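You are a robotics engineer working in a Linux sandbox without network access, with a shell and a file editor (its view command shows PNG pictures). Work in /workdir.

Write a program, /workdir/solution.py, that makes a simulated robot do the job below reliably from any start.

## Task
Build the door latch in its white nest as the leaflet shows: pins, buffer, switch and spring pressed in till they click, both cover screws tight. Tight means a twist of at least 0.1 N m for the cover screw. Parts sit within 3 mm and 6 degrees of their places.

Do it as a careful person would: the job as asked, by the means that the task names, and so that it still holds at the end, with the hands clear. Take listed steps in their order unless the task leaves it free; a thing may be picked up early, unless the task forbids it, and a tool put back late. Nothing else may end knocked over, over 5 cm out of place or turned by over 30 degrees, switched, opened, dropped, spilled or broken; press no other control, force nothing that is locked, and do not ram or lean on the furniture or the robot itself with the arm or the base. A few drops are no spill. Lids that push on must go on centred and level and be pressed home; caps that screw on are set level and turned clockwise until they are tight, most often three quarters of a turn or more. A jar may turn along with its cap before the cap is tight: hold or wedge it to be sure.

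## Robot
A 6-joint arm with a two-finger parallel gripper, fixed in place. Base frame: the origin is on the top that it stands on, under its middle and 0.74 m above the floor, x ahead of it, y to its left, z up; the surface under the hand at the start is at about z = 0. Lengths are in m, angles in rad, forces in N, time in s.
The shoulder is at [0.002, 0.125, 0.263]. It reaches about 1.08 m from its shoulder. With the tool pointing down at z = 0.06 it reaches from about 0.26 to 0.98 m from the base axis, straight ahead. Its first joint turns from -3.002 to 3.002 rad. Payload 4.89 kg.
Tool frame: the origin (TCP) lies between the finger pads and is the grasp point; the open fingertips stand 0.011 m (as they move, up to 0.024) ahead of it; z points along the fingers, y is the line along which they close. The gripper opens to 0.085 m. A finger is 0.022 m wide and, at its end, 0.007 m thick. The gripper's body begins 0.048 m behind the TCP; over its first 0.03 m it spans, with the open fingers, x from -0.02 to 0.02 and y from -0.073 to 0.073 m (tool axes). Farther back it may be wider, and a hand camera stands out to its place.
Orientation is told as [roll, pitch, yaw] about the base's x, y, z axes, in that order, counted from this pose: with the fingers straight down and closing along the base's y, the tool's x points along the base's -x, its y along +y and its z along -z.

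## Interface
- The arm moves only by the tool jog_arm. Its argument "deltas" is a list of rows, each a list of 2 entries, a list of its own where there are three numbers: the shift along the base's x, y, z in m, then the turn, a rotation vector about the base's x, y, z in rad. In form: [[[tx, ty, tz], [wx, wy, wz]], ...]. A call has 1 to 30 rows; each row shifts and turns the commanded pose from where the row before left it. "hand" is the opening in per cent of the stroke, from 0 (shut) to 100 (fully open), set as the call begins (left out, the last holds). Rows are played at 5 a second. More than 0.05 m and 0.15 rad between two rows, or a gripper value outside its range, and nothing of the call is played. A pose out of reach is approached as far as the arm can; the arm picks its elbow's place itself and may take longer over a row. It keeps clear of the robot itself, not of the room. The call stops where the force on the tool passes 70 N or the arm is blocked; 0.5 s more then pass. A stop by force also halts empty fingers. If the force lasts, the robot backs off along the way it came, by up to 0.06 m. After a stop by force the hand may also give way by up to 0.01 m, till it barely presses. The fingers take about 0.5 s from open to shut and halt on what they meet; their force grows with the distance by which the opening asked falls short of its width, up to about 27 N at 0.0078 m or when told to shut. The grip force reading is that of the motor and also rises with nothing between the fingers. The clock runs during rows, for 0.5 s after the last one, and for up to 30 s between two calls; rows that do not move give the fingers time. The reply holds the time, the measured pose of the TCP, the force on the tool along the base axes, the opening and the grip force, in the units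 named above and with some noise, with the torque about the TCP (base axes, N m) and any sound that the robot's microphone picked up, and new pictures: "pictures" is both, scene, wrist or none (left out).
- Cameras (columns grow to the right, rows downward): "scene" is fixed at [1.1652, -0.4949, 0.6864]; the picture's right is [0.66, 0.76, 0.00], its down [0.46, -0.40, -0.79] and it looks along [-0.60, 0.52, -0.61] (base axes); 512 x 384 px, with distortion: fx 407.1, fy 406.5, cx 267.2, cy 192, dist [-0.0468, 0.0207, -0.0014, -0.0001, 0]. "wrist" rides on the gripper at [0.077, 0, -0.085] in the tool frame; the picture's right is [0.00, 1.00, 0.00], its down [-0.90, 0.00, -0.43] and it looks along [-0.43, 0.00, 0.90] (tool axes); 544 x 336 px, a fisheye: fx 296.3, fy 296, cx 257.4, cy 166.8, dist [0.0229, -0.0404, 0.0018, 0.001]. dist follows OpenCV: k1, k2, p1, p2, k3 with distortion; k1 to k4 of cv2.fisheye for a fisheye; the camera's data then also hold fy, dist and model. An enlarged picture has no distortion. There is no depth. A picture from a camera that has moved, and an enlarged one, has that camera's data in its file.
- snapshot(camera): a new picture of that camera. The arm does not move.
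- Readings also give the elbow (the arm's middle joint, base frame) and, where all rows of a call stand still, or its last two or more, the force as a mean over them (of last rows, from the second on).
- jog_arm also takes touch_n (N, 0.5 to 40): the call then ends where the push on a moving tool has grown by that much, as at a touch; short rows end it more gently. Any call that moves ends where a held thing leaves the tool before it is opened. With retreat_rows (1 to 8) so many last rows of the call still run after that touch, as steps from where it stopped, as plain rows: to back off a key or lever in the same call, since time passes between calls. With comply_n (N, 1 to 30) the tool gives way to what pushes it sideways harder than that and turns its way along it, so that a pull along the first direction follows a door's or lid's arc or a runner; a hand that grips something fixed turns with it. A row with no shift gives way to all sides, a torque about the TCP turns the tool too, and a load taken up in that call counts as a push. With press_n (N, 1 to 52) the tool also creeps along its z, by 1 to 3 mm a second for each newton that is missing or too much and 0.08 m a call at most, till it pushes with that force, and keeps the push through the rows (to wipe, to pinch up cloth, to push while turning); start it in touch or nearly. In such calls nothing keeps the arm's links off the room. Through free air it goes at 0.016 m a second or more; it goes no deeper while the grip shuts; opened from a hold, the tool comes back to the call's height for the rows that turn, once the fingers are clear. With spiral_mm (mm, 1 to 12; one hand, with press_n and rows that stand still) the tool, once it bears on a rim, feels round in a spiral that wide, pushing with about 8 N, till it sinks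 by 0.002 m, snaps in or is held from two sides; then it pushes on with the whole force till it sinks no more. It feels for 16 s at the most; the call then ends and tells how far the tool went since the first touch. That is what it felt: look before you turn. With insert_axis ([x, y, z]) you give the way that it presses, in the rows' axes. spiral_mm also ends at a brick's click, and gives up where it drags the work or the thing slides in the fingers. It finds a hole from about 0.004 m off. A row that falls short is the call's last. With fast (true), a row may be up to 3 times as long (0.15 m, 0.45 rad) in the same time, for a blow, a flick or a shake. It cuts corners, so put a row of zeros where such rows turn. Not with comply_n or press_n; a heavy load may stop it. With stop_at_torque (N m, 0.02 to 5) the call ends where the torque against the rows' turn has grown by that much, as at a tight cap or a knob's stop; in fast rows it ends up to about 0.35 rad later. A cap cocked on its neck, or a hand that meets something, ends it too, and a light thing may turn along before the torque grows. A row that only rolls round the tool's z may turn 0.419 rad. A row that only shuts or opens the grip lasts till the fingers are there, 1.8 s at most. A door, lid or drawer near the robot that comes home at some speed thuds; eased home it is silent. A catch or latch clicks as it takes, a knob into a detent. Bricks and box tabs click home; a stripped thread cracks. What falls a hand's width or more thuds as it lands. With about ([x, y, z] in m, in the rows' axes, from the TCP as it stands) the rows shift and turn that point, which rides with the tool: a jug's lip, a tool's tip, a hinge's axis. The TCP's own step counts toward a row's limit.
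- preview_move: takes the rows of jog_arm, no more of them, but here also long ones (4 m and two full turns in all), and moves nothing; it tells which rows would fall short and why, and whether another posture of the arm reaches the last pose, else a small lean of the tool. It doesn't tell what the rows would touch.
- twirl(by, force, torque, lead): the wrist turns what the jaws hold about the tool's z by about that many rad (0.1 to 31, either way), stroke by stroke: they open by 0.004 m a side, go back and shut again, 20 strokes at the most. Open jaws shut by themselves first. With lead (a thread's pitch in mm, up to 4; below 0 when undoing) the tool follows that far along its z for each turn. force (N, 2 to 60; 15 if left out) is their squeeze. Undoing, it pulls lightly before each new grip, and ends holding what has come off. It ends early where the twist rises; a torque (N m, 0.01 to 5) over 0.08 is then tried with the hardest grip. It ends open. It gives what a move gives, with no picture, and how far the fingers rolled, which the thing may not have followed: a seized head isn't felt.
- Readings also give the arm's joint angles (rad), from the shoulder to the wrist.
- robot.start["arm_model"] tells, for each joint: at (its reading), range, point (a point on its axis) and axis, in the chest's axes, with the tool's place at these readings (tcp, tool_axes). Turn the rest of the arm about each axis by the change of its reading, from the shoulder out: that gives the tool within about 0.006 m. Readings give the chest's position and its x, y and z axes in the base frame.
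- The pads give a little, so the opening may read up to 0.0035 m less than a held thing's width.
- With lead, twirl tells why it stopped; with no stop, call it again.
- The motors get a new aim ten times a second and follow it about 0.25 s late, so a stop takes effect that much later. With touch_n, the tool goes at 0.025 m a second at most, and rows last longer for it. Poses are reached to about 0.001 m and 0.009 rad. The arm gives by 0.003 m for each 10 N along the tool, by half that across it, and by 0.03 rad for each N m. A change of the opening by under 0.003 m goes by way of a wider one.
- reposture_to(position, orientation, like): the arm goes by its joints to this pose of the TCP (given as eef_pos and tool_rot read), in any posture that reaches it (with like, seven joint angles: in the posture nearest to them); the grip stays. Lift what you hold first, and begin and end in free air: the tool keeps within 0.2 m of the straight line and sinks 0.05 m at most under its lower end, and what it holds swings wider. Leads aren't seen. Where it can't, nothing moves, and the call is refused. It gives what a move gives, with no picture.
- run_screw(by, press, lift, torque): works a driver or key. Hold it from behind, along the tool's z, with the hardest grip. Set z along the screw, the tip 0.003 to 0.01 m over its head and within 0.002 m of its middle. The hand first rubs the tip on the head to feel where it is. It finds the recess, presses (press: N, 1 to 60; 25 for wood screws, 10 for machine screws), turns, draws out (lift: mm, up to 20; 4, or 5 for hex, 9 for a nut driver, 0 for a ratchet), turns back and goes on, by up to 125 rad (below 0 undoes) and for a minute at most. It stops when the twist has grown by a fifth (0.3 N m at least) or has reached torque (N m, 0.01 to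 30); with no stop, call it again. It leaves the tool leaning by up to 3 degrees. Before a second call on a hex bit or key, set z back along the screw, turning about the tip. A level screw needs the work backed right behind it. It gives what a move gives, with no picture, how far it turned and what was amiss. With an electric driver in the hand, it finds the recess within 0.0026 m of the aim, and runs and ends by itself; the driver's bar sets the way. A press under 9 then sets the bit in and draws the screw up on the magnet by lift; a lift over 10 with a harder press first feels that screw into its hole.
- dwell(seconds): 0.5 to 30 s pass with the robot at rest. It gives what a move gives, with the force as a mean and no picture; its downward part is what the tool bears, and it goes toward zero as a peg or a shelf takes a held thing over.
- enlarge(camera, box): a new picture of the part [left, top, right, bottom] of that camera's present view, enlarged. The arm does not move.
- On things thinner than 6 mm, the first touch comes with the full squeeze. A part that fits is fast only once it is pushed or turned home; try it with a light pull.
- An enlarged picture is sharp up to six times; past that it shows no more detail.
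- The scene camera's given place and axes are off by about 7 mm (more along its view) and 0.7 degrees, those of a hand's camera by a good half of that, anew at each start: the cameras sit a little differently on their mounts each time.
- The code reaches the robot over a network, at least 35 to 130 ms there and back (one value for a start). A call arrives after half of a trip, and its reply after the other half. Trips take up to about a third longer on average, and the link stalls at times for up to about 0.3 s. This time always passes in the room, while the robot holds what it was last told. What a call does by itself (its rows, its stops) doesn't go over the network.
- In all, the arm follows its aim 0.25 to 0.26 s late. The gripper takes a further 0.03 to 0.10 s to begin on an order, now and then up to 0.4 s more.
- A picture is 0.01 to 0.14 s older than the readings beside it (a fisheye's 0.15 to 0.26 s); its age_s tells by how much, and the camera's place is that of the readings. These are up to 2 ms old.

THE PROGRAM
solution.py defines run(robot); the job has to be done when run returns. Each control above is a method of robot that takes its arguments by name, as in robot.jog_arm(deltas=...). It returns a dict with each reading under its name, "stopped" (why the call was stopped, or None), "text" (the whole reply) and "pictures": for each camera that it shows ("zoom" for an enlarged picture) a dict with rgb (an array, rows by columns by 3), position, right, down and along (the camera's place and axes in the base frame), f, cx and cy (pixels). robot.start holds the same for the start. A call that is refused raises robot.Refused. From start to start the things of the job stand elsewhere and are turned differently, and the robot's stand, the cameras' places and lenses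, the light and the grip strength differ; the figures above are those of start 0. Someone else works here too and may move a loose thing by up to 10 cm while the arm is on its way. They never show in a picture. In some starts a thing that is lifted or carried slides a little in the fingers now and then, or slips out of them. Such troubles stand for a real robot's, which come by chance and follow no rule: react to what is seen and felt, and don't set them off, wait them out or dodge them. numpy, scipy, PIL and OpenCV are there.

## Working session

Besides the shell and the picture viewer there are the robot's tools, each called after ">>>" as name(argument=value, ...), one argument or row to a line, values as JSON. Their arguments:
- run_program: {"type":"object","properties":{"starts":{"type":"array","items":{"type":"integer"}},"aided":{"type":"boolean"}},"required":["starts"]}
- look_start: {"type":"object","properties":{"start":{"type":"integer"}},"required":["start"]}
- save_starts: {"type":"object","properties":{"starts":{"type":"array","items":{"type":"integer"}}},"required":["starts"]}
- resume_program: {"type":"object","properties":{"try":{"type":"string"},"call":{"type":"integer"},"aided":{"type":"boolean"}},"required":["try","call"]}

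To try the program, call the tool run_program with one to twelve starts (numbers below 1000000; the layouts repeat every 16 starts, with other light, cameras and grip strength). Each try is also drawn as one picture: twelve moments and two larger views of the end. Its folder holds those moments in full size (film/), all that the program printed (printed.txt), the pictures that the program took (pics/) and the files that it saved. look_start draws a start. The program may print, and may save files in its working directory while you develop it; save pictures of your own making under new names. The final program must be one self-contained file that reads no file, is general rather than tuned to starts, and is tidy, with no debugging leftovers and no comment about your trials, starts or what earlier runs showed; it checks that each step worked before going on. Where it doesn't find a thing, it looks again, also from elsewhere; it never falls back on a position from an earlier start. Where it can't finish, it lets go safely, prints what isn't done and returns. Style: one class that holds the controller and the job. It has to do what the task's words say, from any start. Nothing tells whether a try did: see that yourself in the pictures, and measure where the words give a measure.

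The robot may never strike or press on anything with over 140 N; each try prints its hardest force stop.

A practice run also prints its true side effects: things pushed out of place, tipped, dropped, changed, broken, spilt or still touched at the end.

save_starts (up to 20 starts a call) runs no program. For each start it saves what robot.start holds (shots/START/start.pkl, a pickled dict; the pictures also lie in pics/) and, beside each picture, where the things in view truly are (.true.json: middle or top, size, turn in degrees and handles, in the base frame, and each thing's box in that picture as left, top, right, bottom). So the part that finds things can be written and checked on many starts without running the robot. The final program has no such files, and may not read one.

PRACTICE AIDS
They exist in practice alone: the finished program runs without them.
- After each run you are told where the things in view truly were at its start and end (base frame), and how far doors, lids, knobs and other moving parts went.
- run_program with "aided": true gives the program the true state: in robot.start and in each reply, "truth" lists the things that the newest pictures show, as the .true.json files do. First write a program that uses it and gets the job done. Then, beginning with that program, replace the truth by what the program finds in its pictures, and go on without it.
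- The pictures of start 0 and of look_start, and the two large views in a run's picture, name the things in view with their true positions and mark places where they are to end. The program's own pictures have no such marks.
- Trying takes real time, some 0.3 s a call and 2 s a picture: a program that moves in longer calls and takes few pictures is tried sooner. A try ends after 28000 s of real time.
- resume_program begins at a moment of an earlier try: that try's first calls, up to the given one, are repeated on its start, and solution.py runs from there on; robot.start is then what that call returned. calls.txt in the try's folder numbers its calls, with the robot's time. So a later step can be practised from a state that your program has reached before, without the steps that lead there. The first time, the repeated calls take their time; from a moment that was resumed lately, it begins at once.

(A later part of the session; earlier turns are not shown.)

```bash
cd /workdir; sed -n 1,420p src/ctrl.py
```

```text
from parts import *

STILL, DOWN = [[0, 0, 0], [0, 0, 0]], [0, 0, -1]
WHOLE_TABLE = [(x * side, 125 * side - 15) for side in (1, -1) for x in (-330, -110, 110, 330)]
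TIGHT = 0.22
LOW_THINGS = 58
CERTAIN = 0.62
MARGINS = {"leaflet": 9, "tool": 6, "stand": 5, "tray": 1.5, "nest": 0.8}


def middle_of(thing):
    return apply(thing.where, thing.shape.middle)


class Unfinished(Exception):
    """A step that could not be done."""


class Slipped(Exception):
    """The fingers have lost what they held, above the place given."""


class LatchBuilder:
    """Drives the arm and builds the latch."""

    def __init__(self, robot):
        self.robot = robot
        self.shapes = kit_shapes()
        self.rests = {kind: resting_poses(self.shapes[kind]) for kind in GRIPS}
        self.clicked, self.lost, self.failures, self.misses = False, None, [], []
        self.note(robot.start)
        self.measure_arm(robot.start)
        self.hand_picture = make_view(robot.start["pictures"]["wrist"])
        self.given_mount = inv(self.tool) @ self.hand_picture.cam
        self.mount = self.given_mount.copy()
        self.opening = STROKE
        self.grey = None
        self.fixed = {"stand": self.thing("stand", np.eye(4))}
        self.loose, self.built, self.held = [], [], None

    def thing(self, kind, where, agreement=1.0):
        return Bag(kind=kind, shape=self.shapes[kind], where=where, agreement=agreement, sure=False)

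    def known(self):
        return [*self.fixed.values(), *self.built, *self.loose]

    # ----- readings and kinematics -----

    def note(self, reply):
        """Takes the readings of a reply over."""
        self.reply = reply
        self.tool = pose(np.array(reply["eef_pos"]) * 1000)
        self.tool[:3, :3] = Rotation.from_euler("xyz", reply["tool_rot"]).as_matrix() @ FINGERS_DOWN[:3, :3]
        self.force = np.array(reply["ft_force"], float)
        self.width = reply["width"] * 1000
        self.clicked |= any(sound in reply.get("heard", "") for sound in ("snap", "click"))
        return reply

    def measure_arm(self, start):
        """The lengths of the arm's links, from its model."""
        model = start["arm_model"]
        points = np.array(model["point"]) * 1000 + np.array(start["chest position"]) * 1000
        tcp = (np.array(model["tcp"]) + start["chest position"]) * 1000
        side, out, down = np.array(model["axis"][1]), -np.array(model["axis"][5]), np.array(model["axis"][6])

        def across(v):
            return np.linalg.norm(v - (v @ side) * side)

        self.arm = Bag(foot=points[0], offset=(points[6] - points[0]) @ side, upper=across(points[3] - points[1]),
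                       fore=across(points[4] - points[3]), wrist=(points[6] - points[4]) @ out,
                       hand=(tcp - points[4]) @ down)

    def posture(self, tool):
        """The arm, elbow up, with its tool at this pose; None where it does not reach.

        `reach` and `play` tell in mm how far the arm's stretch and its other joints are from their limits;
        `links` are the arm's pieces as (end, end, radius)."""
        arm = self.arm
        wrist = tool[:3, 3] - arm.hand * tool[:3, 2]
        radius = np.linalg.norm((wrist - arm.foot)[:2])
        if radius < arm.offset + 20:
            return None
        swing = heading(wrist - arm.foot) - np.arcsin(arm.offset / radius)
        out, side = np.array([np.cos(swing), np.sin(swing), 0]), np.array([-np.sin(swing), np.cos(swing), 0])
        link = unit(np.cross(tool[:3, 2], side))
        knuckle = wrist - arm.wrist * link
        r, h = (knuckle - arm.foot) @ out, knuckle[2] - arm.foot[2]
        span = np.hypot(r, h)
        if not (r > 0 and 100 < span < arm.upper + arm.fore):
            return None
        rise = np.arctan2(h, r) + np.arccos((arm.upper ** 2 + span ** 2 - arm.fore ** 2) / (2 * arm.upper * span))
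        upper, shift = arm.upper * (np.cos(rise) * out + np.sin(rise) * UP), arm.offset * side
        roll = np.arctan2(np.cross(-link, tool[:3, 0]) @ tool[:3, 2], -link @ tool[:3, 0])
        links = ((wrist, knuckle, 58), (knuckle, knuckle - shift, 58), (knuckle - shift, arm.foot + upper, 72),
                 (arm.foot + shift + upper, arm.foot + shift + 0.4 * upper, 72))
        to_pole = min(line_gap(POLE, a * (1, 1, 0), b * (1, 1, 0)) - thickness for a, b, thickness in links[1:3])
        reach = min(span - 160, arm.upper + arm.fore - 3 - span, upper @ out + 260, to_pole)
        play = 60 * min(3.03 - abs(roll), 0.98 - abs(tool[:3, 2] @ side), swing + 2.1)
        return Bag(roll=roll, span=span, links=links, reach=reach, play=play, to_pole=to_pole)

    # ----- keeping clear -----

    def obstacles(self, without=None, near=None):
        """Points (x, y, z, margin) on all known things: many of them near a place, and fewer all over."""
        clouds = []
        for thing in self.known():
            if thing is not without:
                cloud = apply(thing.where, thing.shape.cloud)
                clouds.append(np.column_stack([cloud, np.full(len(cloud), MARGINS.get(thing.kind, 0.0))]))
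        points = np.vstack(clouds)
        rough = points[(points[:, 2] > LOW_THINGS) | (np.arange(len(points)) % 7 == 0)]
        fine = rough if near is None else points[np.linalg.norm(points[:, :2] - near[:2], axis=1) < 60]
        return Bag(fine=fine, rough=rough[rough[:, 2] > 8], tall=rough[rough[:, 2] > LOW_THINGS][::3])

    def clearance(self, tool, boxes, obstacles, least=-99.0, reserve=5.0):
        """How far the hand and arm stay from the table and the obstacles; it stops looking below `least`."""
        arm = self.posture(tool)
        if arm is None or min(arm.reach, arm.play) < reserve:
            return -99.0
        up = tool[2, :3]
        gap = min(tool[2, 3] + np.minimum(up * low, up * high)[[0, 2]].sum() - abs(up[1]) * high[1] - 1.5 * margin
                  for low, high, margin in boxes)
        for points, group in ((obstacles.fine, boxes[:2]), (obstacles.rough, boxes[2:])):
            if gap < least:
                return gap
            local = points.copy()
            local[:, :3] = (points[:, :3] - tool[:3, 3]) @ tool[:3, :3]
            local[:, 1] = np.abs(local[:, 1])
            local = local[(local[:, 1] < 100) & (np.abs(local[:, 0]) < 130)]
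            gap = min([gap] + [box_gap(local, low, high) - margin for low, high, margin in group])
        if gap < least:
            return gap
        return min([gap] + [min(line_gap(obstacles.tall, a, b), min(a[2], b[2]) - LOW_THINGS) - radius
                            for a, b, radius in arm.links])

    def hazard(self, tool, boxes, obstacles, least=0.4):
        """What speaks against a pose of the tool; infinite where it is out of reach or too near to something."""
        gap = self.clearance(tool, boxes, obstacles, least)
        if gap < least:
            return np.inf
        arm = self.posture(tool)
        return (4 * np.exp(-gap / 1.2) + 3 * angle_between(tool[:3, 2], -UP) + 0.1 * abs(arm.roll)
                + 2 * max(abs(arm.roll) - 2.5, 0) + max(arm.span - 785, 185 - arm.span, 0) / 20)

    # ----- moving -----

    def jog(self, goals, settle=0, **options):
        """Plays a list of tool poses, each within one row's limits of the one before; False if it was stopped."""
        rows, last = [], self.tool
        for goal in goals:
            rows.append([((goal[:3, 3] - last[:3, 3]) / 1000).tolist(), rotvec(goal @ inv(last)).tolist()])
            last = goal
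        rows += [STILL] * settle
        for first in range(0, len(rows), 30):
            self.note(self.robot.jog_arm(deltas=rows[first:first + 30], hand=self.opening / STROKE * 100, **options))
            if self.held and self.width < 1.5:
                under, self.held = (self.tool @ self.held.where)[:3, 3] * (1, 1, 0), None
                raise Slipped(under)
            if self.reply["stopped"] or "out of reach" in self.reply["text"]:
                return False
        return True

    @staticmethod
    def line(start, goal, step=48.0):
        """Poses along the straight way from start to goal."""
        shift, turn = goal[:3, 3] - start[:3, 3], rotvec(goal @ inv(start))
        count = int(np.ceil(max(np.linalg.norm(shift) / step, np.linalg.norm(turn) / 0.145, 1)))
        return [shifted(turned(start, turn * k / count, start[:3, 3]), shift * k / count) for k in range(1, count + 1)]

    def arc(self, start, goal):
        """Poses from start to goal that swing round the robot's foot and keep the wrist within its range."""
        foot = self.arm.foot * (1, 1, 0)
        ends = []
        for tool in (start, goal):
            state = self.posture(tool)
            roll = state.roll if state else self.reply["joint angles"][-1]
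            azimuth = heading(tool[:3, 3] - foot)
            local = flat(0, 0, 0, -azimuth) @ shifted(tool, -foot) @ flat(0, 0, 0, -roll)
            ends.append((azimuth, roll, local))
        (a0, r0, l0), (a1, r1, l1) = ends
        shift, turn = l1[:3, 3] - l0[:3, 3], rotvec(l1 @ inv(l0))
        for count in itertools.count(max(1, int(abs(r1 - r0 - a1 + a0) / 0.2))):
            goals = [shifted(flat(0, 0, 0, a0 + (a1 - a0) * s) @ shifted(turned(l0, turn * s, l0[:3, 3]), shift * s)
                             @ flat(0, 0, 0, r0 + (r1 - r0) * s), foot) for s in np.linspace(0, 1, count + 1)]
            if all(len(self.line(a, b)) == 1 for a, b in zip(goals, goals[1:])):
                return goals[1:]

    def raised(self, tool, height):
        """The pose lifted to at least this height, and drawn into the arm's reach."""
        tool = shifted(tool, (0, 0, max(height - tool[2, 3], 0)))
        outward = (tool[:3, 3] - self.arm.foot) * (1, 1, 0)
        step = unit(outward) * (10 if np.linalg.norm(outward) < 450 else -10)
        for _ in range(25):
            arm = self.posture(tool)
            if arm and arm.reach > 4:
                break
            tool = shifted(tool, np.cross(UP, 5 * unit(outward)) if arm and arm.to_pole <= 4 else step)
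        return tool

    def room(self, tool, obstacles, least=-99.0, reserve=0.0):
        """The clearance of the hand as it is now, and of what it holds."""
        openings = sorted((self.width, self.width if self.held else self.opening))
        gap = self.clearance(tool, hand_boxes(*openings), obstacles, least, reserve)
        if self.held and gap >= least:
            where, hull = tool @ self.held.where, self.held.shape.hull
            local = np.column_stack([apply(inv(where), obstacles.rough[:, :3]), obstacles.rough[:, 3]])
            gap = min(gap, lowest(self.held.shape, where), box_gap(local, hull.min(0), hull.max(0)))
        return gap

    def route(self, goal):
        """The lowest way to a pose that keeps clear of everything, the more so away from its ends; or None."""
        obstacles = self.obstacles()
        ends = [(end, self.room(end, obstacles) - 1) for end in (self.tool, goal)]

        def clear(tool, slope):
            wanted = np.clip(min(gap + slope * remoteness(tool, end) for end, gap in ends), 0.3, 14)
            return remoteness(tool, self.tool) < 12 or self.room(tool, obstacles, wanted) >= wanted

        for slope, height in itertools.product((0.08, 0), (0, 80, 100, 150, 220, 290, 360)):
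            first, last = self.raised(self.tool, height), self.raised(goal, height)
            corners = [self.tool, first, first, *(self.raised(tool, 0) for tool in self.arc(first, last)), last, goal]
            path = [tool for a, b in zip(corners, corners[1:]) for tool in self.line(a, b)]
            if all(clear(between, slope) for a, b in zip([self.tool] + path, path) for between in self.line(a, b, 20)):
                return path
        return None

    def travel(self, goal):
        """Goes to a pose through free air; False if there is no way, or if it was stopped and has gone back."""
        start, path = self.tool, self.route(goal)
        if path and not self.jog(path, settle=2):
            path = [start] + path
            last = int(np.argmin([remoteness(self.tool, passed) for passed in path]))
            back = path[:max(last, 1)][::-1]
            self.jog(self.line(self.tool, back[0]) + back[1:], settle=2)
            return False
        return bool(path)

    def move(self, goal, tolerance=0.7):
        """Goes straight to a pose till the fingertips, or what they hold, are within the tolerance on each axis."""
        point = self.held.where[:3, 3] if self.held else (0, 0, tip_reach(self.opening))
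        for _ in range(14):
            error = np.abs(apply(goal, point) - apply(self.tool, point))
            if np.all(error < tolerance) and np.linalg.norm(rotvec(goal @ inv(self.tool))) < 0.02:
                break
            if not self.jog(self.line(self.tool, goal, 5), 2, touch_n=6):
                return False
        return True

    def feel(self, goal, force, step=2.5):
        """Goes gently towards a pose till it meets a force; True if it met none."""
        return self.jog(self.line(self.tool, goal, step), 2, touch_n=force)

    def press(self, force, rows=5, **options):
        self.jog([], rows, press_n=force, insert_axis=DOWN, **options)

    def rise(self, height=40):
        self.jog(self.line(self.tool, self.raised(shifted(self.tool, height * UP), 0), 12), settle=2)

    def set_opening(self, opening):
        self.opening = float(np.clip(opening, 0, STROKE))
        self.jog([], settle=3)

    # ----- looking -----

    def look(self, points, margin=8.0):
        """An enlarged picture of the hand camera that holds these points."""
        self.hand_picture.cam = self.tool @ self.mount
        uv = project(self.hand_picture, np.array(points))
        pad = margin * pixels_per_mm(self.hand_picture, np.mean(points, 0))
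        h, w = self.hand_picture.rgb.shape[:2]
        half = np.clip(np.ptp(uv, axis=0).max() / 2 + pad, 40, h / 2 - 1)
        centre = np.clip((uv.min(0) + uv.max(0)) / 2, half, (w - 1 - half, h - 1 - half))
        box = np.round(np.r_[centre - half, centre + half]).astype(int).tolist()
        view = make_view(self.robot.enlarge(camera="wrist", box=box)["pictures"]["zoom"])
        view.tool = view.cam @ inv(self.given_mount)
        view.tool[:3, 3] = self.tool[:3, 3]
        view.cam = view.tool @ self.mount
        view.tone = None if self.grey is None else tones(view, self.grey)
        opening = self.held.width if self.held else self.width
        finger = flat(0, opening / 2, tip_reach(opening)) @ LEAFLET_UP
        view.screens = [(self.shapes["finger"], view.tool @ side @ finger) for side in spun(np.eye(4), 2)]
        return view

    def aim(self, target, distance, azimuth, tilt, rise=0.1, aside=0.0):
        """The tool's pose from which the camera sees a point `tilt` off the vertical, `rise` above its middle."""
        along = self.mount[:3, 2]
        squint = np.arctan2(-along[0], along[2]) - rise
        tool = flat(0, 0, 0, azimuth) @ pose(turn=(0, squint - tilt, 0)) @ FINGERS_DOWN
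        ray = np.array([np.cos(azimuth) * np.sin(tilt), np.sin(azimuth) * np.sin(tilt), -np.cos(tilt)])
        return shifted(tool, np.asarray(target) - distance * ray - apply(tool, self.mount[:3, 3]) + aside * tool[:3, 1])

    def go_to_see(self, target, distance, tilts=(0.35, 0.1, 0.6, 0.85), azimuth=None, avoid=(), **aiming):
        """Brings the camera to where it has a free view of a point, from another side than the views to avoid."""
        obstacles = self.obstacles()
        outward = heading(target - self.arm.foot)
        options = []
        for rank, tilt in enumerate(tilts):
            for side in outward + np.radians(np.arange(-180, 180, 20)):
                tool = self.aim(target, distance, side, tilt, **aiming)
                eye = apply(tool, self.mount[:3, 3])
                if self.room(tool, obstacles, 15, 5) < 15:
                    continue
                arm = self.posture(tool)
                cost = rank + max(arm.span - 770, 260 - arm.span, 0) / 30 + 0.3 * abs(arm.roll)
                cost += 0 if azimuth is None else 2 * abs(wrap(side - azimuth))
                cost += 20 * sum(max(0.55 - angle_between(eye - target, view.cam[:3, 3] - target), 0) for view in avoid)
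                cost += 10 * (line_gap(obstacles.rough, eye, target + 45 * unit(eye - target)) < 10)
                options.append((cost, tool))
        return any(self.travel(tool) for _, tool in sorted(options, key=first_of)[:6])

    # ----- finding the fixed things -----

    def maps(self, views, hue):
        return [(view, likeness(tones(view, table_colour([view]) if view.tool is None else self.grey), hue))
                for view in views]

    def find_nest(self):
        """Finds the nest in the scene camera's picture, and then from above."""
        scene = make_view(self.robot.start["pictures"]["scene"])
        for _ in range(3):
            rough = locate(self.maps([scene], None), patch(70, 47, NEST_TOP), rim(98, 75, NEST_TOP), self.arm.foot,
                           1100, 8, np.radians(np.arange(0, 180, 7.5)))[1][:3, 3]
            self.jog(self.line(self.tool, self.raised(self.tool, 340)))
            if self.go_to_see(rough, 440, (0.05, 0.25, 0.45), rise=0.2):
                view = self.look([rough], 130)
                found = [fit(self.shapes["nest"], where, [view], (3, 3, 8, 1e-4, 1e-4, 0.1), (4, 3, 2, 1.5, 1))
                         for _, where in match(self.shapes["nest"], spun(np.eye(4), 120), [view], rough, 70, 1.5)[:6]]
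                best = max(found, key=agreement_of)
                if best.agreement > 0.5:
                    self.fixed["nest"] = self.thing("nest", shifted(best.where, (0, 0, -best.where[2, 3])))
                    return scene, view
            scene = make_view(self.robot.snapshot(camera="scene")["pictures"]["scene"])
        raise Unfinished("the nest was not found")

    def overview(self, spots):
        """Pictures from high above of these places in the nest's frame."""
        views = []
        for spot in spots:
            centre = apply(self.fixed["nest"].where, (*spot, 0))
            if np.linalg.norm((centre - self.arm.foot)[:2]) > 110 and self.go_to_see(
                    centre, 450, (0.05, 0.2, 0.35, 0.5, 0.65), rise=0.2):
                views.append(self.look([centre], 160))
        return views

    def find_furniture(self, views):
        """Finds the leaflet, the tray and the screwdriver in its block, all of which the arm must spare."""
        nest, close = self.fixed["nest"].where, [view for view in views if view.tool is not None]

        def sheet(half, foot):
            return np.array([(x, z * 135 / 265 - 96.5, z) for z in range(40, 250, 40) for x in (-half, half)]
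                            + [(x, foot * 135 / 265 - 96.5, max(foot, 0)) for x in np.linspace(-half, half, 14)])

        found = {}
        paper = [(view, cv2.morphologyEx(white, cv2.MORPH_CLOSE, np.ones((int(view.f[0] / 15),) * 2, np.uint8)))
                 for view, white in self.maps(views, None)]
        score, where = locate(paper, sheet(203, 8), sheet(222, -24), nest[:3, 3], 600, 5, np.radians(range(0, 360, 2)))
        found["leaflet"] = score, [where @ LEAFLET_UP]
        score, where = locate(self.maps(close, HUES["tray"]), patch(78, 38, TRAY_TOP), rim(92, 52, TRAY_TOP),
                              nest[:3, 3], 500, 4, np.radians(np.arange(0, 180, 5)))
        found["tray"] = score, [where, where @ flat(0, 0, 0, np.pi)]
        score, where = locate(self.maps(views, HUES["tool"]), np.vstack([patch(15, 15, z) for z in (130, 170, 210)]),
                              rim(34, 34, 170), nest[:3, 3], 600, 5, [0])
        where = locate(self.maps(close, HUES["block"]), rim(46, 29, 69), rim(62, 44, 70), where[:3, 3], 25, 2.5,
                       np.radians(np.arange(0, 180, 4)))[1]
        found["tool"] = score, [where]
        for kind, (score, poses) in found.items():
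            if score > 0.2:
                fits = [fit(self.shapes[kind], where, close, (9, 9, 1e-3, 1e-5, 1e-5, 0.06), (12, 8, 6, 4, 3, 2, 1.5))
                        for where in poses]
                self.fixed[kind] = self.thing(kind, max(fits, key=agreement_of).where)

    def calibrate(self, views):
        """Looks at the nest from several sides and works out its pose and how the camera really sits."""
        nest = self.fixed["nest"]
        centre = apply(nest.where, (0, 0, NEST_TOP))
        outward, close = heading(centre - self.arm.foot), []
        for azimuth, aside, tilt in ((-1.5, 0, 0.35), (0, 95, 0.3), (0, -95, 0.3), (1.5, 0, 0.55)):
            if self.go_to_see(centre, 230, (tilt, 0.15), outward + azimuth, aside=aside):
                close.append(self.look(apply(nest.where, rim(78, 55, NEST_TOP)), 6))
        best, dice = None, np.random.default_rng(0)
        for attempt in range(24):
            guess = self.given_mount @ pose(dice.normal(0, 5, 3) * (attempt > 1))
            found = fit_with_camera(nest.shape, nest.where @ flat(0, 0, 0, np.pi * attempt), views + close, guess,
                                    self.given_mount, (30, 30, 0.2, 1e-5, 1e-5, 0.3))
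            best = max(best or found, found, key=agreement_of)
            if attempt > 2 and attempt % 2 and best.agreement > 0.8:
                break
        if len(close) < 3 or best.agreement < 0.6:
            raise Unfinished("the nest was not seen well enough")
        nest.where, self.mount = best.where, best.mount
        for view in views + close:
            self.remount(view)

    def remount(self, view):
        view.cam = view.tool @ self.mount

    # ----- finding the parts -----

    def mask(self, views, things, margin=3.5):
        """Takes these things and the fingers out of the pictures' free parts; of those to lie on, only the edges."""
        for view in views:
            taken = [silhouette(view, shape, where, 3) for shape, where in view.screens]
            for thing in things:
                if thing.kind in ("nest", "tray") or thing.kind in FACES and any(thing is t for t in self.built):
                    taken.append(drawn_edges(view, thing.shape, thing.where, margin, self.supports(thing)))
                else:
                    taken.append(silhouette(view, thing.shape, thing.where, margin - 0.5 + MARGINS.get(thing.kind, 0)))
            view.free = 1 - np.any(taken, 0).astype(np.float32)

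    def floors(self, centre, reach=5):
        """The heights of the surfaces that a thing near this point may lie on."""
        points = plan_grid(pose(centre), reach, reach, reach / 2).reshape(-1, 3)
        levels = np.zeros(len(points))
        for thing in [*self.fixed.values(), *self.built]:
            if thing.kind not in ("leaflet", "stand"):
                levels = np.maximum(levels, thing.where[2, 3] + top_of(thing.shape, apply(inv(thing.where), points)))
        heights, counts = np.unique(levels.round(1), return_counts=True)
        return heights[counts > 2] if counts.max() > 2 else heights[:1]

    def shown_at(self, view, pixel):
```

```bash
cd /workdir; sed -n 420,830p src/ctrl.py
```

```text
    def shown_at(self, view, pixel):
        """About where a small thing at this pixel is."""
        return on_plane(view, pixel, 10 + self.floors(on_plane(view, pixel, 25))[0])

    def colour_share(self, kind, views, where):
        """How well the colour at a pose suits a kind of part."""
        shares = []
        for view in views:
            tone = view.tone[silhouette(view, self.shapes[kind], where, 0)][None]
            if tone.size:
                if kind in HUES:
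                    shares.append(min(3 * likeness(tone, HUES[kind]).mean(), 1))
                else:
                    grey = np.interp(np.linalg.norm(tone[..., 1:], axis=2), (0.12, 0.22), (1, 0))
                    shade = {"buffer": (1, 0), "claw": (1, 0.7), "pin": (0.6, 1), "screw": (0.6, 1)}.get(kind, (1, 1))
                    shares.append((grey * np.interp(tone[..., 0], (-0.7, -0.4), shade)).mean())
        return np.mean(shares) if shares else 0.0

    def supports(self, without=None):
        """The things that a part can lie on, as (shape, pose)."""
        things = [thing for thing in self.fixed.values() if thing.kind in ("nest", "tray")] + self.built
        return [(thing.shape, thing.where) for thing in things if thing is not without]

    def on_nest(self, point):
        return bool(np.all(np.abs(apply(inv(self.fixed["nest"].where), point)[:2]) < (78, 55)))

    def seat(self, step):
        """The pose in which a step's part is to end; the lever's follows the pawl, whose peg it takes."""
        seat = self.fixed["nest"].where @ flat(0, 0, NEST_TOP) @ step.seat
        if step.kind == "lever":
            seat[:3, :3] = self.built[-1].where[:3, :3]
        return seat

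    def best_fit(self, kind, poses, views, slack=ON_TABLE):
        """The best of the fits that begin at these poses, as a thing."""
        shape, others = self.shapes[kind], self.supports()
        reaches = (3, 2.5) * (slack == LEANING) + (2, 1.5, 1, 0.7, 0.5)
        fits = [fit(shape, where, views, slack, reaches, others=others) for where in poses]
        for item in fits:
            buried = lowest(shape, item.where) < -2 or any(overlap(shape, item.where, *other) > 0.2 for other in others)
            item.agreement *= (not buried) * min(1, item.length / (4 * shape.radius))
            item.evidence += 5 * (item.where[2, 2] > 0.95) - 200 * buried
        best = max(fits, key=evidence_of)
        thing = self.thing(kind, best.where, best.agreement * min(1, 0.4 + self.colour_share(kind, views, best.where)))
        thing.evidence = best.evidence
        close = any(np.linalg.norm((view.cam - best.where)[:3, 3]) < 300 for view in views)
        thing.sure = close and thing.agreement > 0.52
        return thing

    def at_all_heights(self, kind, where, view):
        """The poses that look like this one from a camera, from the table up to the top of what is near."""
        shape = self.shapes[kind]
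        middle = apply(where, shape.middle)
        top, ray = self.floors(middle, shape.radius + 5)[-1], view.cam[:3, 3] - middle
        heights = np.arange(0, 1.3 * top + 1, 5) - lowest(shape, where)
        return [shifted(where, height * ray / ray[2]) for height in heights]

    def likeliest(self, kind, poses, views):
        """The best fit of a part that lies level; near other things, where that fits badly, of one that leans."""
        thing = self.best_fit(kind, poses, views)
        raised = self.at_all_heights(kind, thing.where, views[0])
        if thing.agreement < 0.7 and len(raised) > 1 and len(views) > 1:
            leaning = self.best_fit(kind, raised + poses, views, LEANING)
            thing = leaning if leaning.agreement > thing.agreement + 0.1 else thing
        return thing

    def matches(self, kind, rests, views, centre):
        """Poses near a point in which a part that lies in one of these ways suits the pictures, the best first."""
        shape, poses = self.shapes[kind], []
        step = max(float(np.clip(1.6 / pixels_per_mm(views[0], centre), 0.4, 0.8)), shape.radius / 28)
        for rest in rests:
            count = 1 if shape.round and abs(rest[2, 2]) > 0.99 else max(24, int(shape.radius))
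            found = match(shape, spun(rest, count), views, centre, shape.radius * 0.8, step)
            poses += [(score * (1.2 if rest[2, 2] > 0.97 else 1), where) for score, where in found[:2]]
        return [where for _, where in sorted(poses, key=first_of, reverse=True)]

    def recognise(self, kind, views, centre):
        """The likeliest pose of a part near a point."""
        rests = [shifted(rest, floor * UP) for floor in self.floors(centre) for rest in self.rests[kind]]
        sockets = [where for where in self.sockets(kind) if np.linalg.norm(where[:2, 3] - centre[:2]) < 10]
        return self.likeliest(kind, self.matches(kind, rests, views, centre)[:6] + sockets, views)

    def reconsider(self, thing, views):
        """A part that fits badly, or its better fit in some other way in which it may have come to lean."""
        kind, shape, centre = thing.kind, thing.shape, middle_of(thing)
        certain = [other for other in self.loose if other.agreement > CERTAIN and other is not thing]
        self.mask(views, [*self.fixed.values(), *self.built, *certain], 1.2)
        floors, poses = self.floors(centre), self.sockets(kind)
        for view, floor in itertools.product(views, {floors[0], floors[-1]}):
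            rests = [shifted(rest, floor * UP) for rest in tumbled_poses(shape)]
            rough = [fit(shape, where, [view], LEANING, (3, 2, 1.5, 1))
                     for where in self.matches(kind, rests, [view], centre)[:40]]
            for item in sorted(rough, key=evidence_of, reverse=True)[:6]:
                poses += self.at_all_heights(kind, item.where, view)
        best = self.best_fit(kind, poses, views, LEANING)
        turns = [(roll, 0, 0) for roll in np.radians(range(0, 360, 30))] + [(0, np.pi, 0), (0, 0, np.pi)]
        for _ in range(2):
            poses = [best.where @ turned(np.eye(4), turn, shape.centre) for turn in turns]
            best = self.best_fit(kind, poses, views, LEANING)
        if best.agreement < 0.8:
            poses = [shaken(shape, start.where, views, shape.hull, self.supports()).where for start in (best, thing)]
            best = self.best_fit(kind, poses + [best.where], views, LEANING)
        best.sure &= best.agreement > CERTAIN or not shape.round
        gain = 0.04 if remoteness(best.where, thing.where) > 25 else 0.1
        return best if best.agreement > thing.agreement + gain and best.sure >= thing.sure else thing

    def sockets(self, kind):
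        """The poses in which a part can stand in a hole of the tray or, if it is due, on its own guide."""
        poses = [self.seat(step) for step in STEPS[len(self.built):][:1] if step.kind == kind]
        if "tray" in self.fixed and kind in SHANKS:
            radius, length = SHANKS[kind]
            holes = [(x, y, TRAY_TOP) for x, y, bore in TRAY_HOLES if bore > radius]
            holes += [(*p, BUSH_TOP) for p in BUSHES if kind == "screw"]
            poses += [self.fixed["tray"].where @ flat(x, y, top - length) for x, y, top in holes]
        return poses

    def covering(self, views, point, margin):
        """The views that show a point, and all within `margin` mm of it."""
        return [view for view in views
                if in_picture(view, project(view, point), margin * pixels_per_mm(view, point))
                and sample(view.open, project(view, point)[None, None])[0, 0] > 0.5]

    def update(self, views, wanted):
        """Brings the list of loose parts up to date with these pictures; the wanted kinds are sought all over them."""
        self.mask(views, [thing for thing in self.fixed.values() if thing.kind not in ("nest", "tray")])
        for view in views:
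            view.tone, view.open = tones(view, self.grey), view.free
        spots, kept, sought = [], [], {*wanted, *SMALL, *(thing.kind for thing in self.loose)}
        for thing in self.loose:
            middle = middle_of(thing)
            seeing = self.covering(views, middle, 0.6 * thing.shape.radius)
            if not seeing:
                kept.append(thing)
            elif thing.kind in SHANKS:
                spots.append((0.059, middle))
            elif thing.kind in FACES:
                kept += [t for t in [self.likeliest(thing.kind, [thing.where], seeing)] if t.agreement > 0.5]
        self.loose = kept
        missing = [step.kind for step in STEPS[len(self.built):]]
        for kind in missing:
            for spot, kinds in ((self.spot_large, FACES), (self.spot_coloured, (*HUES, "claw"))):
                if kind in kinds and kind in sought and all(thing.kind != kind for thing in self.loose):
                    self.mask(views, self.known())
                    spot(kind, views)
        self.mask(views, self.known())
        spots += [(strength, self.shown_at(view, pixel)) for view in views for strength, pixel in busy_spots(view)]
        spots += [(0.05, where[:3, 3]) for where in self.sockets("screw")]
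        thorough = any(kind in wanted for kind in SHANKS)
        spots = [(strength, centre) for strength, centre in spots
                 if thorough or strength > 0.055 and not self.on_nest(centre)]
        self.spot_grey(spots, [kind for kind in SHANKS if kind in missing], views)

    def spot_coloured(self, kind, views):
        """Looks for a part where the pictures have most of its colour, which for the claw is black."""
        spots, radius = [], self.shapes[kind].radius
        for view in views:
            scale = pixels_per_mm(view, on_plane(view, np.array(view.rgb.shape[1::-1]) / 2, 0))
            colour = (likeness(view.tone, HUES[kind]) * view.open if kind in HUES
                      else np.interp(view.tone[..., 0], (-0.8, -0.3), (1, 0)) * view.free)
            fine, coarse = (cv2.GaussianBlur(colour.astype(np.float32), (0, 0), share * radius * scale)
                            for share in (0.2, 0.8))
            _, peak, _, pixel = cv2.minMaxLoc(fine - coarse)
            if peak > 0.16:
                spots.append((peak, self.shown_at(view, pixel)))
        for _, centre in sorted(spots, key=first_of, reverse=True)[:3]:
            seeing = self.covering(views, centre, 5)
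            thing = seeing and self.recognise(kind, seeing, centre)
            if thing and thing.agreement > 0.3:
                self.loose.append(thing)
                return

    def spot_large(self, kind, views):
        """Looks for a large part, right side up, all over the pictures: on the table and at the height of the frame."""
        shape, found = self.shapes[kind], []
        for view, floor in itertools.product(views, (0, NEST_TOP + PLATE) if self.built else (0,)):
            centre = on_plane(view, np.array(view.rgb.shape[1::-1]) / 2, floor)
            span = 0.6 * len(view.rgb) / pixels_per_mm(view, centre)
            poses = spun(flat(0, 0, floor), int(shape.radius * 1.4))
            score, where = match(shape, poses, [view], centre, span, 1.8, floor + FACES[kind])[0]
            if floor < self.floors(apply(where, shape.middle), shape.radius)[-1] + 12:
                found.append((score, where))
        fits = [self.likeliest(kind, [where], seeing) for _, where in sorted(found, key=first_of, reverse=True)[:4]
                for seeing in [self.covering(views, apply(where, shape.middle), 0)] if seeing]
        self.loose += sorted((thing for thing in fits if thing.agreement > 0.45), key=agreement_of, reverse=True)[:1]

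    def spot_grey(self, spots, kinds, views):
        """Tries these kinds of part at each (strength, place); a strong spot is kept even if they fit it badly."""
        tried = []
        for strength, centre in sorted(spots, key=first_of, reverse=True):
            seeing = self.covering(views, centre, 5)
            if not seeing or len(tried) > 30 or any(np.linalg.norm((centre - other)[:2]) < 5 for other in tried):
                continue
            if any(np.linalg.norm((apply(thing.where, thing.shape.cloud) - centre)[:, :2], axis=1).min() < 4
                   for thing in self.loose):
                continue
            tried.append(centre)
            found = [self.recognise(kind, seeing, centre) for kind in kinds
                     if self.colour_share(kind, seeing, flat(*centre[:2])) > 0.3]
            found = [thing for thing in found if thing.sure or thing.agreement > (0.3 if strength > 0.06 else 0.6)]
            if found:
                thing = max(found, key=evidence_of)
                if all(overlap(thing.shape, thing.where, other.shape, other.where) < 0.1 for other in self.loose):
                    self.loose.append(thing)

    def survey(self):
        """Finds the nest, the furniture and the parts."""
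        scene, top = self.find_nest()
        views = [top] + self.overview(WHOLE_TABLE)
        self.grey = table_colour(views)
        self.find_furniture(views + [scene])
        self.calibrate([top])
        for view in views:
            self.remount(view)
        self.find_furniture(views + [scene])
        self.find_block()
        self.update(views, GRIPS)

    def search(self, kind, near, effort):
        """Looks for a part that has gone: round the place where it was, on the nest, then ever farther out."""
        views = []
        if effort < 2:
            centre = apply(self.fixed["nest"].where, (0, 0, NEST_TOP)) if effort else near
            for distance, margin in ((260, 100), (260, 100)) if effort else ((440, 160), (290, 115)):
                if self.go_to_see(centre, distance, (0.2, 0.05, 0.4, 0.65), avoid=views, rise=0.15):
                    views.append(self.look([centre], margin))
        else:
            xs, ys = (range(-330, 331, 220), (110, -140)) if effort < 4 else (range(-440, 441, 220), (190, -30, -250))
            views = self.overview([(x * (-1) ** row, y) for row, y in enumerate(ys) for x in xs])
        self.update(views, [kind])
        if views and effort < 2 and kind in FACES and all(thing.kind != kind for thing in self.loose):
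            self.mask(views, [thing for thing in self.known() if thing.agreement > CERTAIN or thing.kind not in SHANKS])
            self.suspect(kind, busiest_place(views, centre, 120, self.shapes[kind].radius))

    def suspect(self, kind, centre):
        """Notes a part of this kind at a place where there is something that has not been made out."""
        self.loose.append(self.thing(kind, pose(centre - self.shapes[kind].middle), 0))

    def examine(self, guess, kind, doubt, earlier):
        """Looks closely, from other sides than before, at what may be a part of this kind; gives it, or None.

        A fit that agrees less than `doubt` is thought over."""
        centre, radius, views = middle_of(guess), guess.shape.radius, []
        plain = kind in FACES and 0.65 < guess.agreement <= 1 and self.floors(centre, radius)[-1] == 0
        for _ in range(1 if plain else 2):
            if self.go_to_see(centre, 175 + radius, avoid=views + earlier):
                views.append(self.look([centre], radius + (20 if 0 < guess.agreement <= 1 else 35)))
        earlier[:] = views
        self.loose = [thing for thing in self.loose if views or thing is not guess]
        self.update(views, [kind])

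        def here():
            return [thing for thing in self.loose if np.linalg.norm((middle_of(thing) - centre)[:2]) < 15]

        if kind in SHANKS:
            vague = all(thing.kind != kind and thing.agreement < CERTAIN for thing in here()) and (
                here() or guess.agreement > 1)
        else:
            vague = all(thing.kind != kind for thing in self.loose)
        if vague and self.colour_share(kind, views, guess.where) > 0.5:
            self.suspect(kind, middle_of(here()[0]) if kind in SHANKS and here() else centre)
        for thing in here():
            if thing.kind == kind and thing.agreement < doubt:
                vars(thing).update(vars(self.reconsider(thing, views)))
            if thing.kind == kind and thing.sure and self.missed(thing) < 6:
                self.loose = [other for other in self.loose if other is thing or not self.phantom(other, thing)]
                return thing
        refuted = [thing for thing in here() if thing.kind == kind or not thing.sure]
        self.loose = [thing for thing in self.loose if not any(thing is other for other in refuted)]
        return None

    def phantom(self, thing, part):
        """Whether a doubtful small thing is explained by a part that has been made out, or by the latch."""
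        gap = np.linalg.norm((apply(part.where, part.shape.cloud) - middle_of(thing))[:, :2], axis=1).min()
        return thing.kind in SHANKS and thing.agreement < CERTAIN and (gap < 4 or self.on_nest(middle_of(thing)))

    def missed(self, part):
        """How often the fingers have failed to get hold of a part where it lies."""
        return sum(np.linalg.norm(middle_of(part) - place) < 6 for place in self.misses)

    def find(self, kind, doubt):
        """A loose part of this kind, seen from close by; one that lies on the nest comes first."""
        effort, near, earlier, refuted = 0, None, [], []
        if self.lost is not None:
            self.loose.append(self.thing(kind, self.lost, 3))
            self.lost = None

        def promise(thing):
            return thing.agreement + thing.sure + 0.3 * (thing.kind == kind) + 1.5 * self.on_nest(middle_of(thing))

        def worth_a_look(thing):
            looks = sum(np.linalg.norm((middle_of(thing) - place)[:2]) < 10 for place in refuted)
            return looks < 2 and (thing.kind == kind or {kind, thing.kind} == {"pin", "screw"} and not thing.sure)

        while len(refuted) < 24:
            options = list(filter(worth_a_look, self.loose))
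            if options:
                guess = max(options, key=promise)
                part = self.examine(guess, kind, doubt, earlier)
                if part:
                    return part
                refuted.append(middle_of(guess))
                near = middle_of(guess) if guess.kind == kind and (near is None or guess.agreement > 0.55) else near
            else:
                effort = max(effort, near is None)
                if effort == 5:
                    break
                self.search(kind, near, effort)
                effort += 1
        raise Unfinished(f"no {kind} was found that could be gripped")

    # ----- taking and carrying -----

    def plan(self, part, targets, options, short=0.0):
        """The best of these holds with which the part can be picked up and brought to one of the target poses.

        Where the fingers have no room there, they may stop `short` above it.  For a part that is hard to get at,
        they may go into the margin round its neighbours."""
        spins = spun(np.eye(4), 24 if part.shape.round else 1)
        own = np.column_stack([part.shape.cloud, np.zeros(len(part.shape.cloud))])
        best, rooms, margin = Bag(cost=np.inf), {}, 0.4 - 0.4 * min(self.missed(part), 4)

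        def hazard(tool, boxes, least=0.4):
            key = tuple((apply(tool, (0, 0, 15))[:2] / 25).round())
            if key not in rooms:
                rooms[key] = self.obstacles(part, np.array(key) * 25)
            failed = sum(remoteness(tool, bad) < 30 for bad in self.failures)
            return self.hazard(tool, boxes, rooms[key], least) + 3 * failed

        for hold in options:
            if hold.cost > best.cost - 1:
                break
            tools = [tool for tool in (part.where @ spin @ hold.tool for spin in spins)
                     if tool[2, 2] < -0.3 and abs(tool[2, 1]) < 0.45]
            if not tools:
                continue
            local = np.column_stack([apply(inv(hold.tool), own[:, :3]), own[:, 3]])
            local[:, 1] = np.abs(local[:, 1])
            boxes = hand_boxes(hold.width + 2, hold.width + 6)
            if any(box_gap(local, low, high + 0.6 * UP) < 0.6 for low, high, _ in boxes):
                continue
            picks = [(hazard(tool, hand_boxes(hold.width, hold.width + spare), margin) + more, spare, tool)
                     for tool in tools for spare, more in ((9, 0), (5, 0.6))]
            cost, spare, pick = min(picks, key=first_of)
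            if hold.cost + cost < best.cost:
                boxes = hand_boxes(hold.width, hold.width + hold.spare)
                places = [(hazard(shifted(target, height * UP) @ hold.tool, boxes) + 1.5 * (height > 0), target)
                          for target in targets for height in {0, short}]
                more, target = min(places, key=first_of)
                cost += hold.cost + more
                if cost < best.cost:
                    best = Bag(cost=cost, hold=hold, pick=pick, opening=hold.width + spare, target=target)
        return best if best.cost < np.inf else None

    def pick(self, part, plan):
        """Takes a last look at the part, grips it and lifts it; True if it is in the hand."""
        self.opening = plan.opening
        self.failures.append(plan.pick)
        self.misses.append(middle_of(part))
        back = unit(UP - plan.pick[2, 1] * plan.pick[:3, 1])
        if not self.travel(self.raised(shifted(plan.pick, 42 * back), 0)):
            return False
        view = self.look(apply(part.where, part.shape.hull))
        seen = self.best_fit(part.kind, [part.where], [view], (1, 1, *ON_TABLE[2:]))
        if seen.agreement < 0.45:
            return False
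        grasp = seen.where @ inv(part.where) @ plan.pick
        if part.shape.round and abs(part.where[2, 2]) > 0.99:
            grasp = shifted(plan.pick, (seen.where - part.where)[:3, 3])
        if not (self.move(shifted(grasp, 28 * back), 2) and self.close_on(part.kind, grasp, plan.hold)):
            self.jog(self.line(self.tool, self.raised(shifted(self.tool, 40 * back), 0), 12), settle=2)
            return False
        self.failures.pop()
        self.misses.pop()
        self.loose = [thing for thing in self.loose if thing is not part]
        self.rise(36)
        return True

    def close_on(self, kind, grasp, hold):
        """Lowers the open fingers round a thing and shuts them; True if they hold something of the right width."""
        opening = self.opening
        if not (self.feel(grasp, 4, 5) and self.move(grasp, (0.6, 0.6, 0.45))):
            if (self.tool - grasp)[2, 3] > 1.3:
                return False
            self.jog([shifted(self.tool, 1.5 * UP)], settle=2)
        if hold.width > 5:
            self.set_opening(hold.width - 1.5)
        self.set_opening(0)
        if self.width < 2 or abs(self.width - hold.width) > hold.slack:
            self.set_opening(opening)
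            return False
        miss = (inv(self.tool) @ grasp)[:3, 3] * (1, 0, 1)
        self.held = Bag(kind=kind, shape=self.shapes[kind], where=shifted(inv(hold.tool), miss), width=hold.width,
                        spare=hold.spare, origin=grasp @ inv(hold.tool), meant=inv(hold.tool))
        return True

    def look_at_hold(self, gauged=False):
        """Finds how the thing sits in the fingers, in which it may have swung or, unless just `gauged`, slid.

        A picture hardly shows the depth of a small thing, so each trial slides it one way only, and is doubted."""
        held = self.held
        shape, large = held.shape, held.kind not in SMALL
        view = self.look(apply(self.tool @ held.where, shape.points), 10)
        pads, swings = (0, 0, tip_reach(held.width) - 5), np.array((0, -1, 1, -2, 2)) * min(0.14, 5 / shape.radius)
        down = np.arctan2(-self.tool[2, 0], -self.tool[2, 2])
        slides = [(0.1, np.pi / 2, 0)]
        if not gauged:
            slides += [(0.1, down, length) for length in (0, 3, -3, 6, 9, 12)]
            slides += [(0.25, down + np.pi / 2, length) for length in (3, -3, 6, -6, 9, -9)]
        best = Bag(score=-1, agreement=0)
        for (doubt, way, length), swing in [((0, np.pi / 2, 0), 0), *itertools.product(slides, swings)]:
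            axes = pose(turn=(0, way, 0))
```

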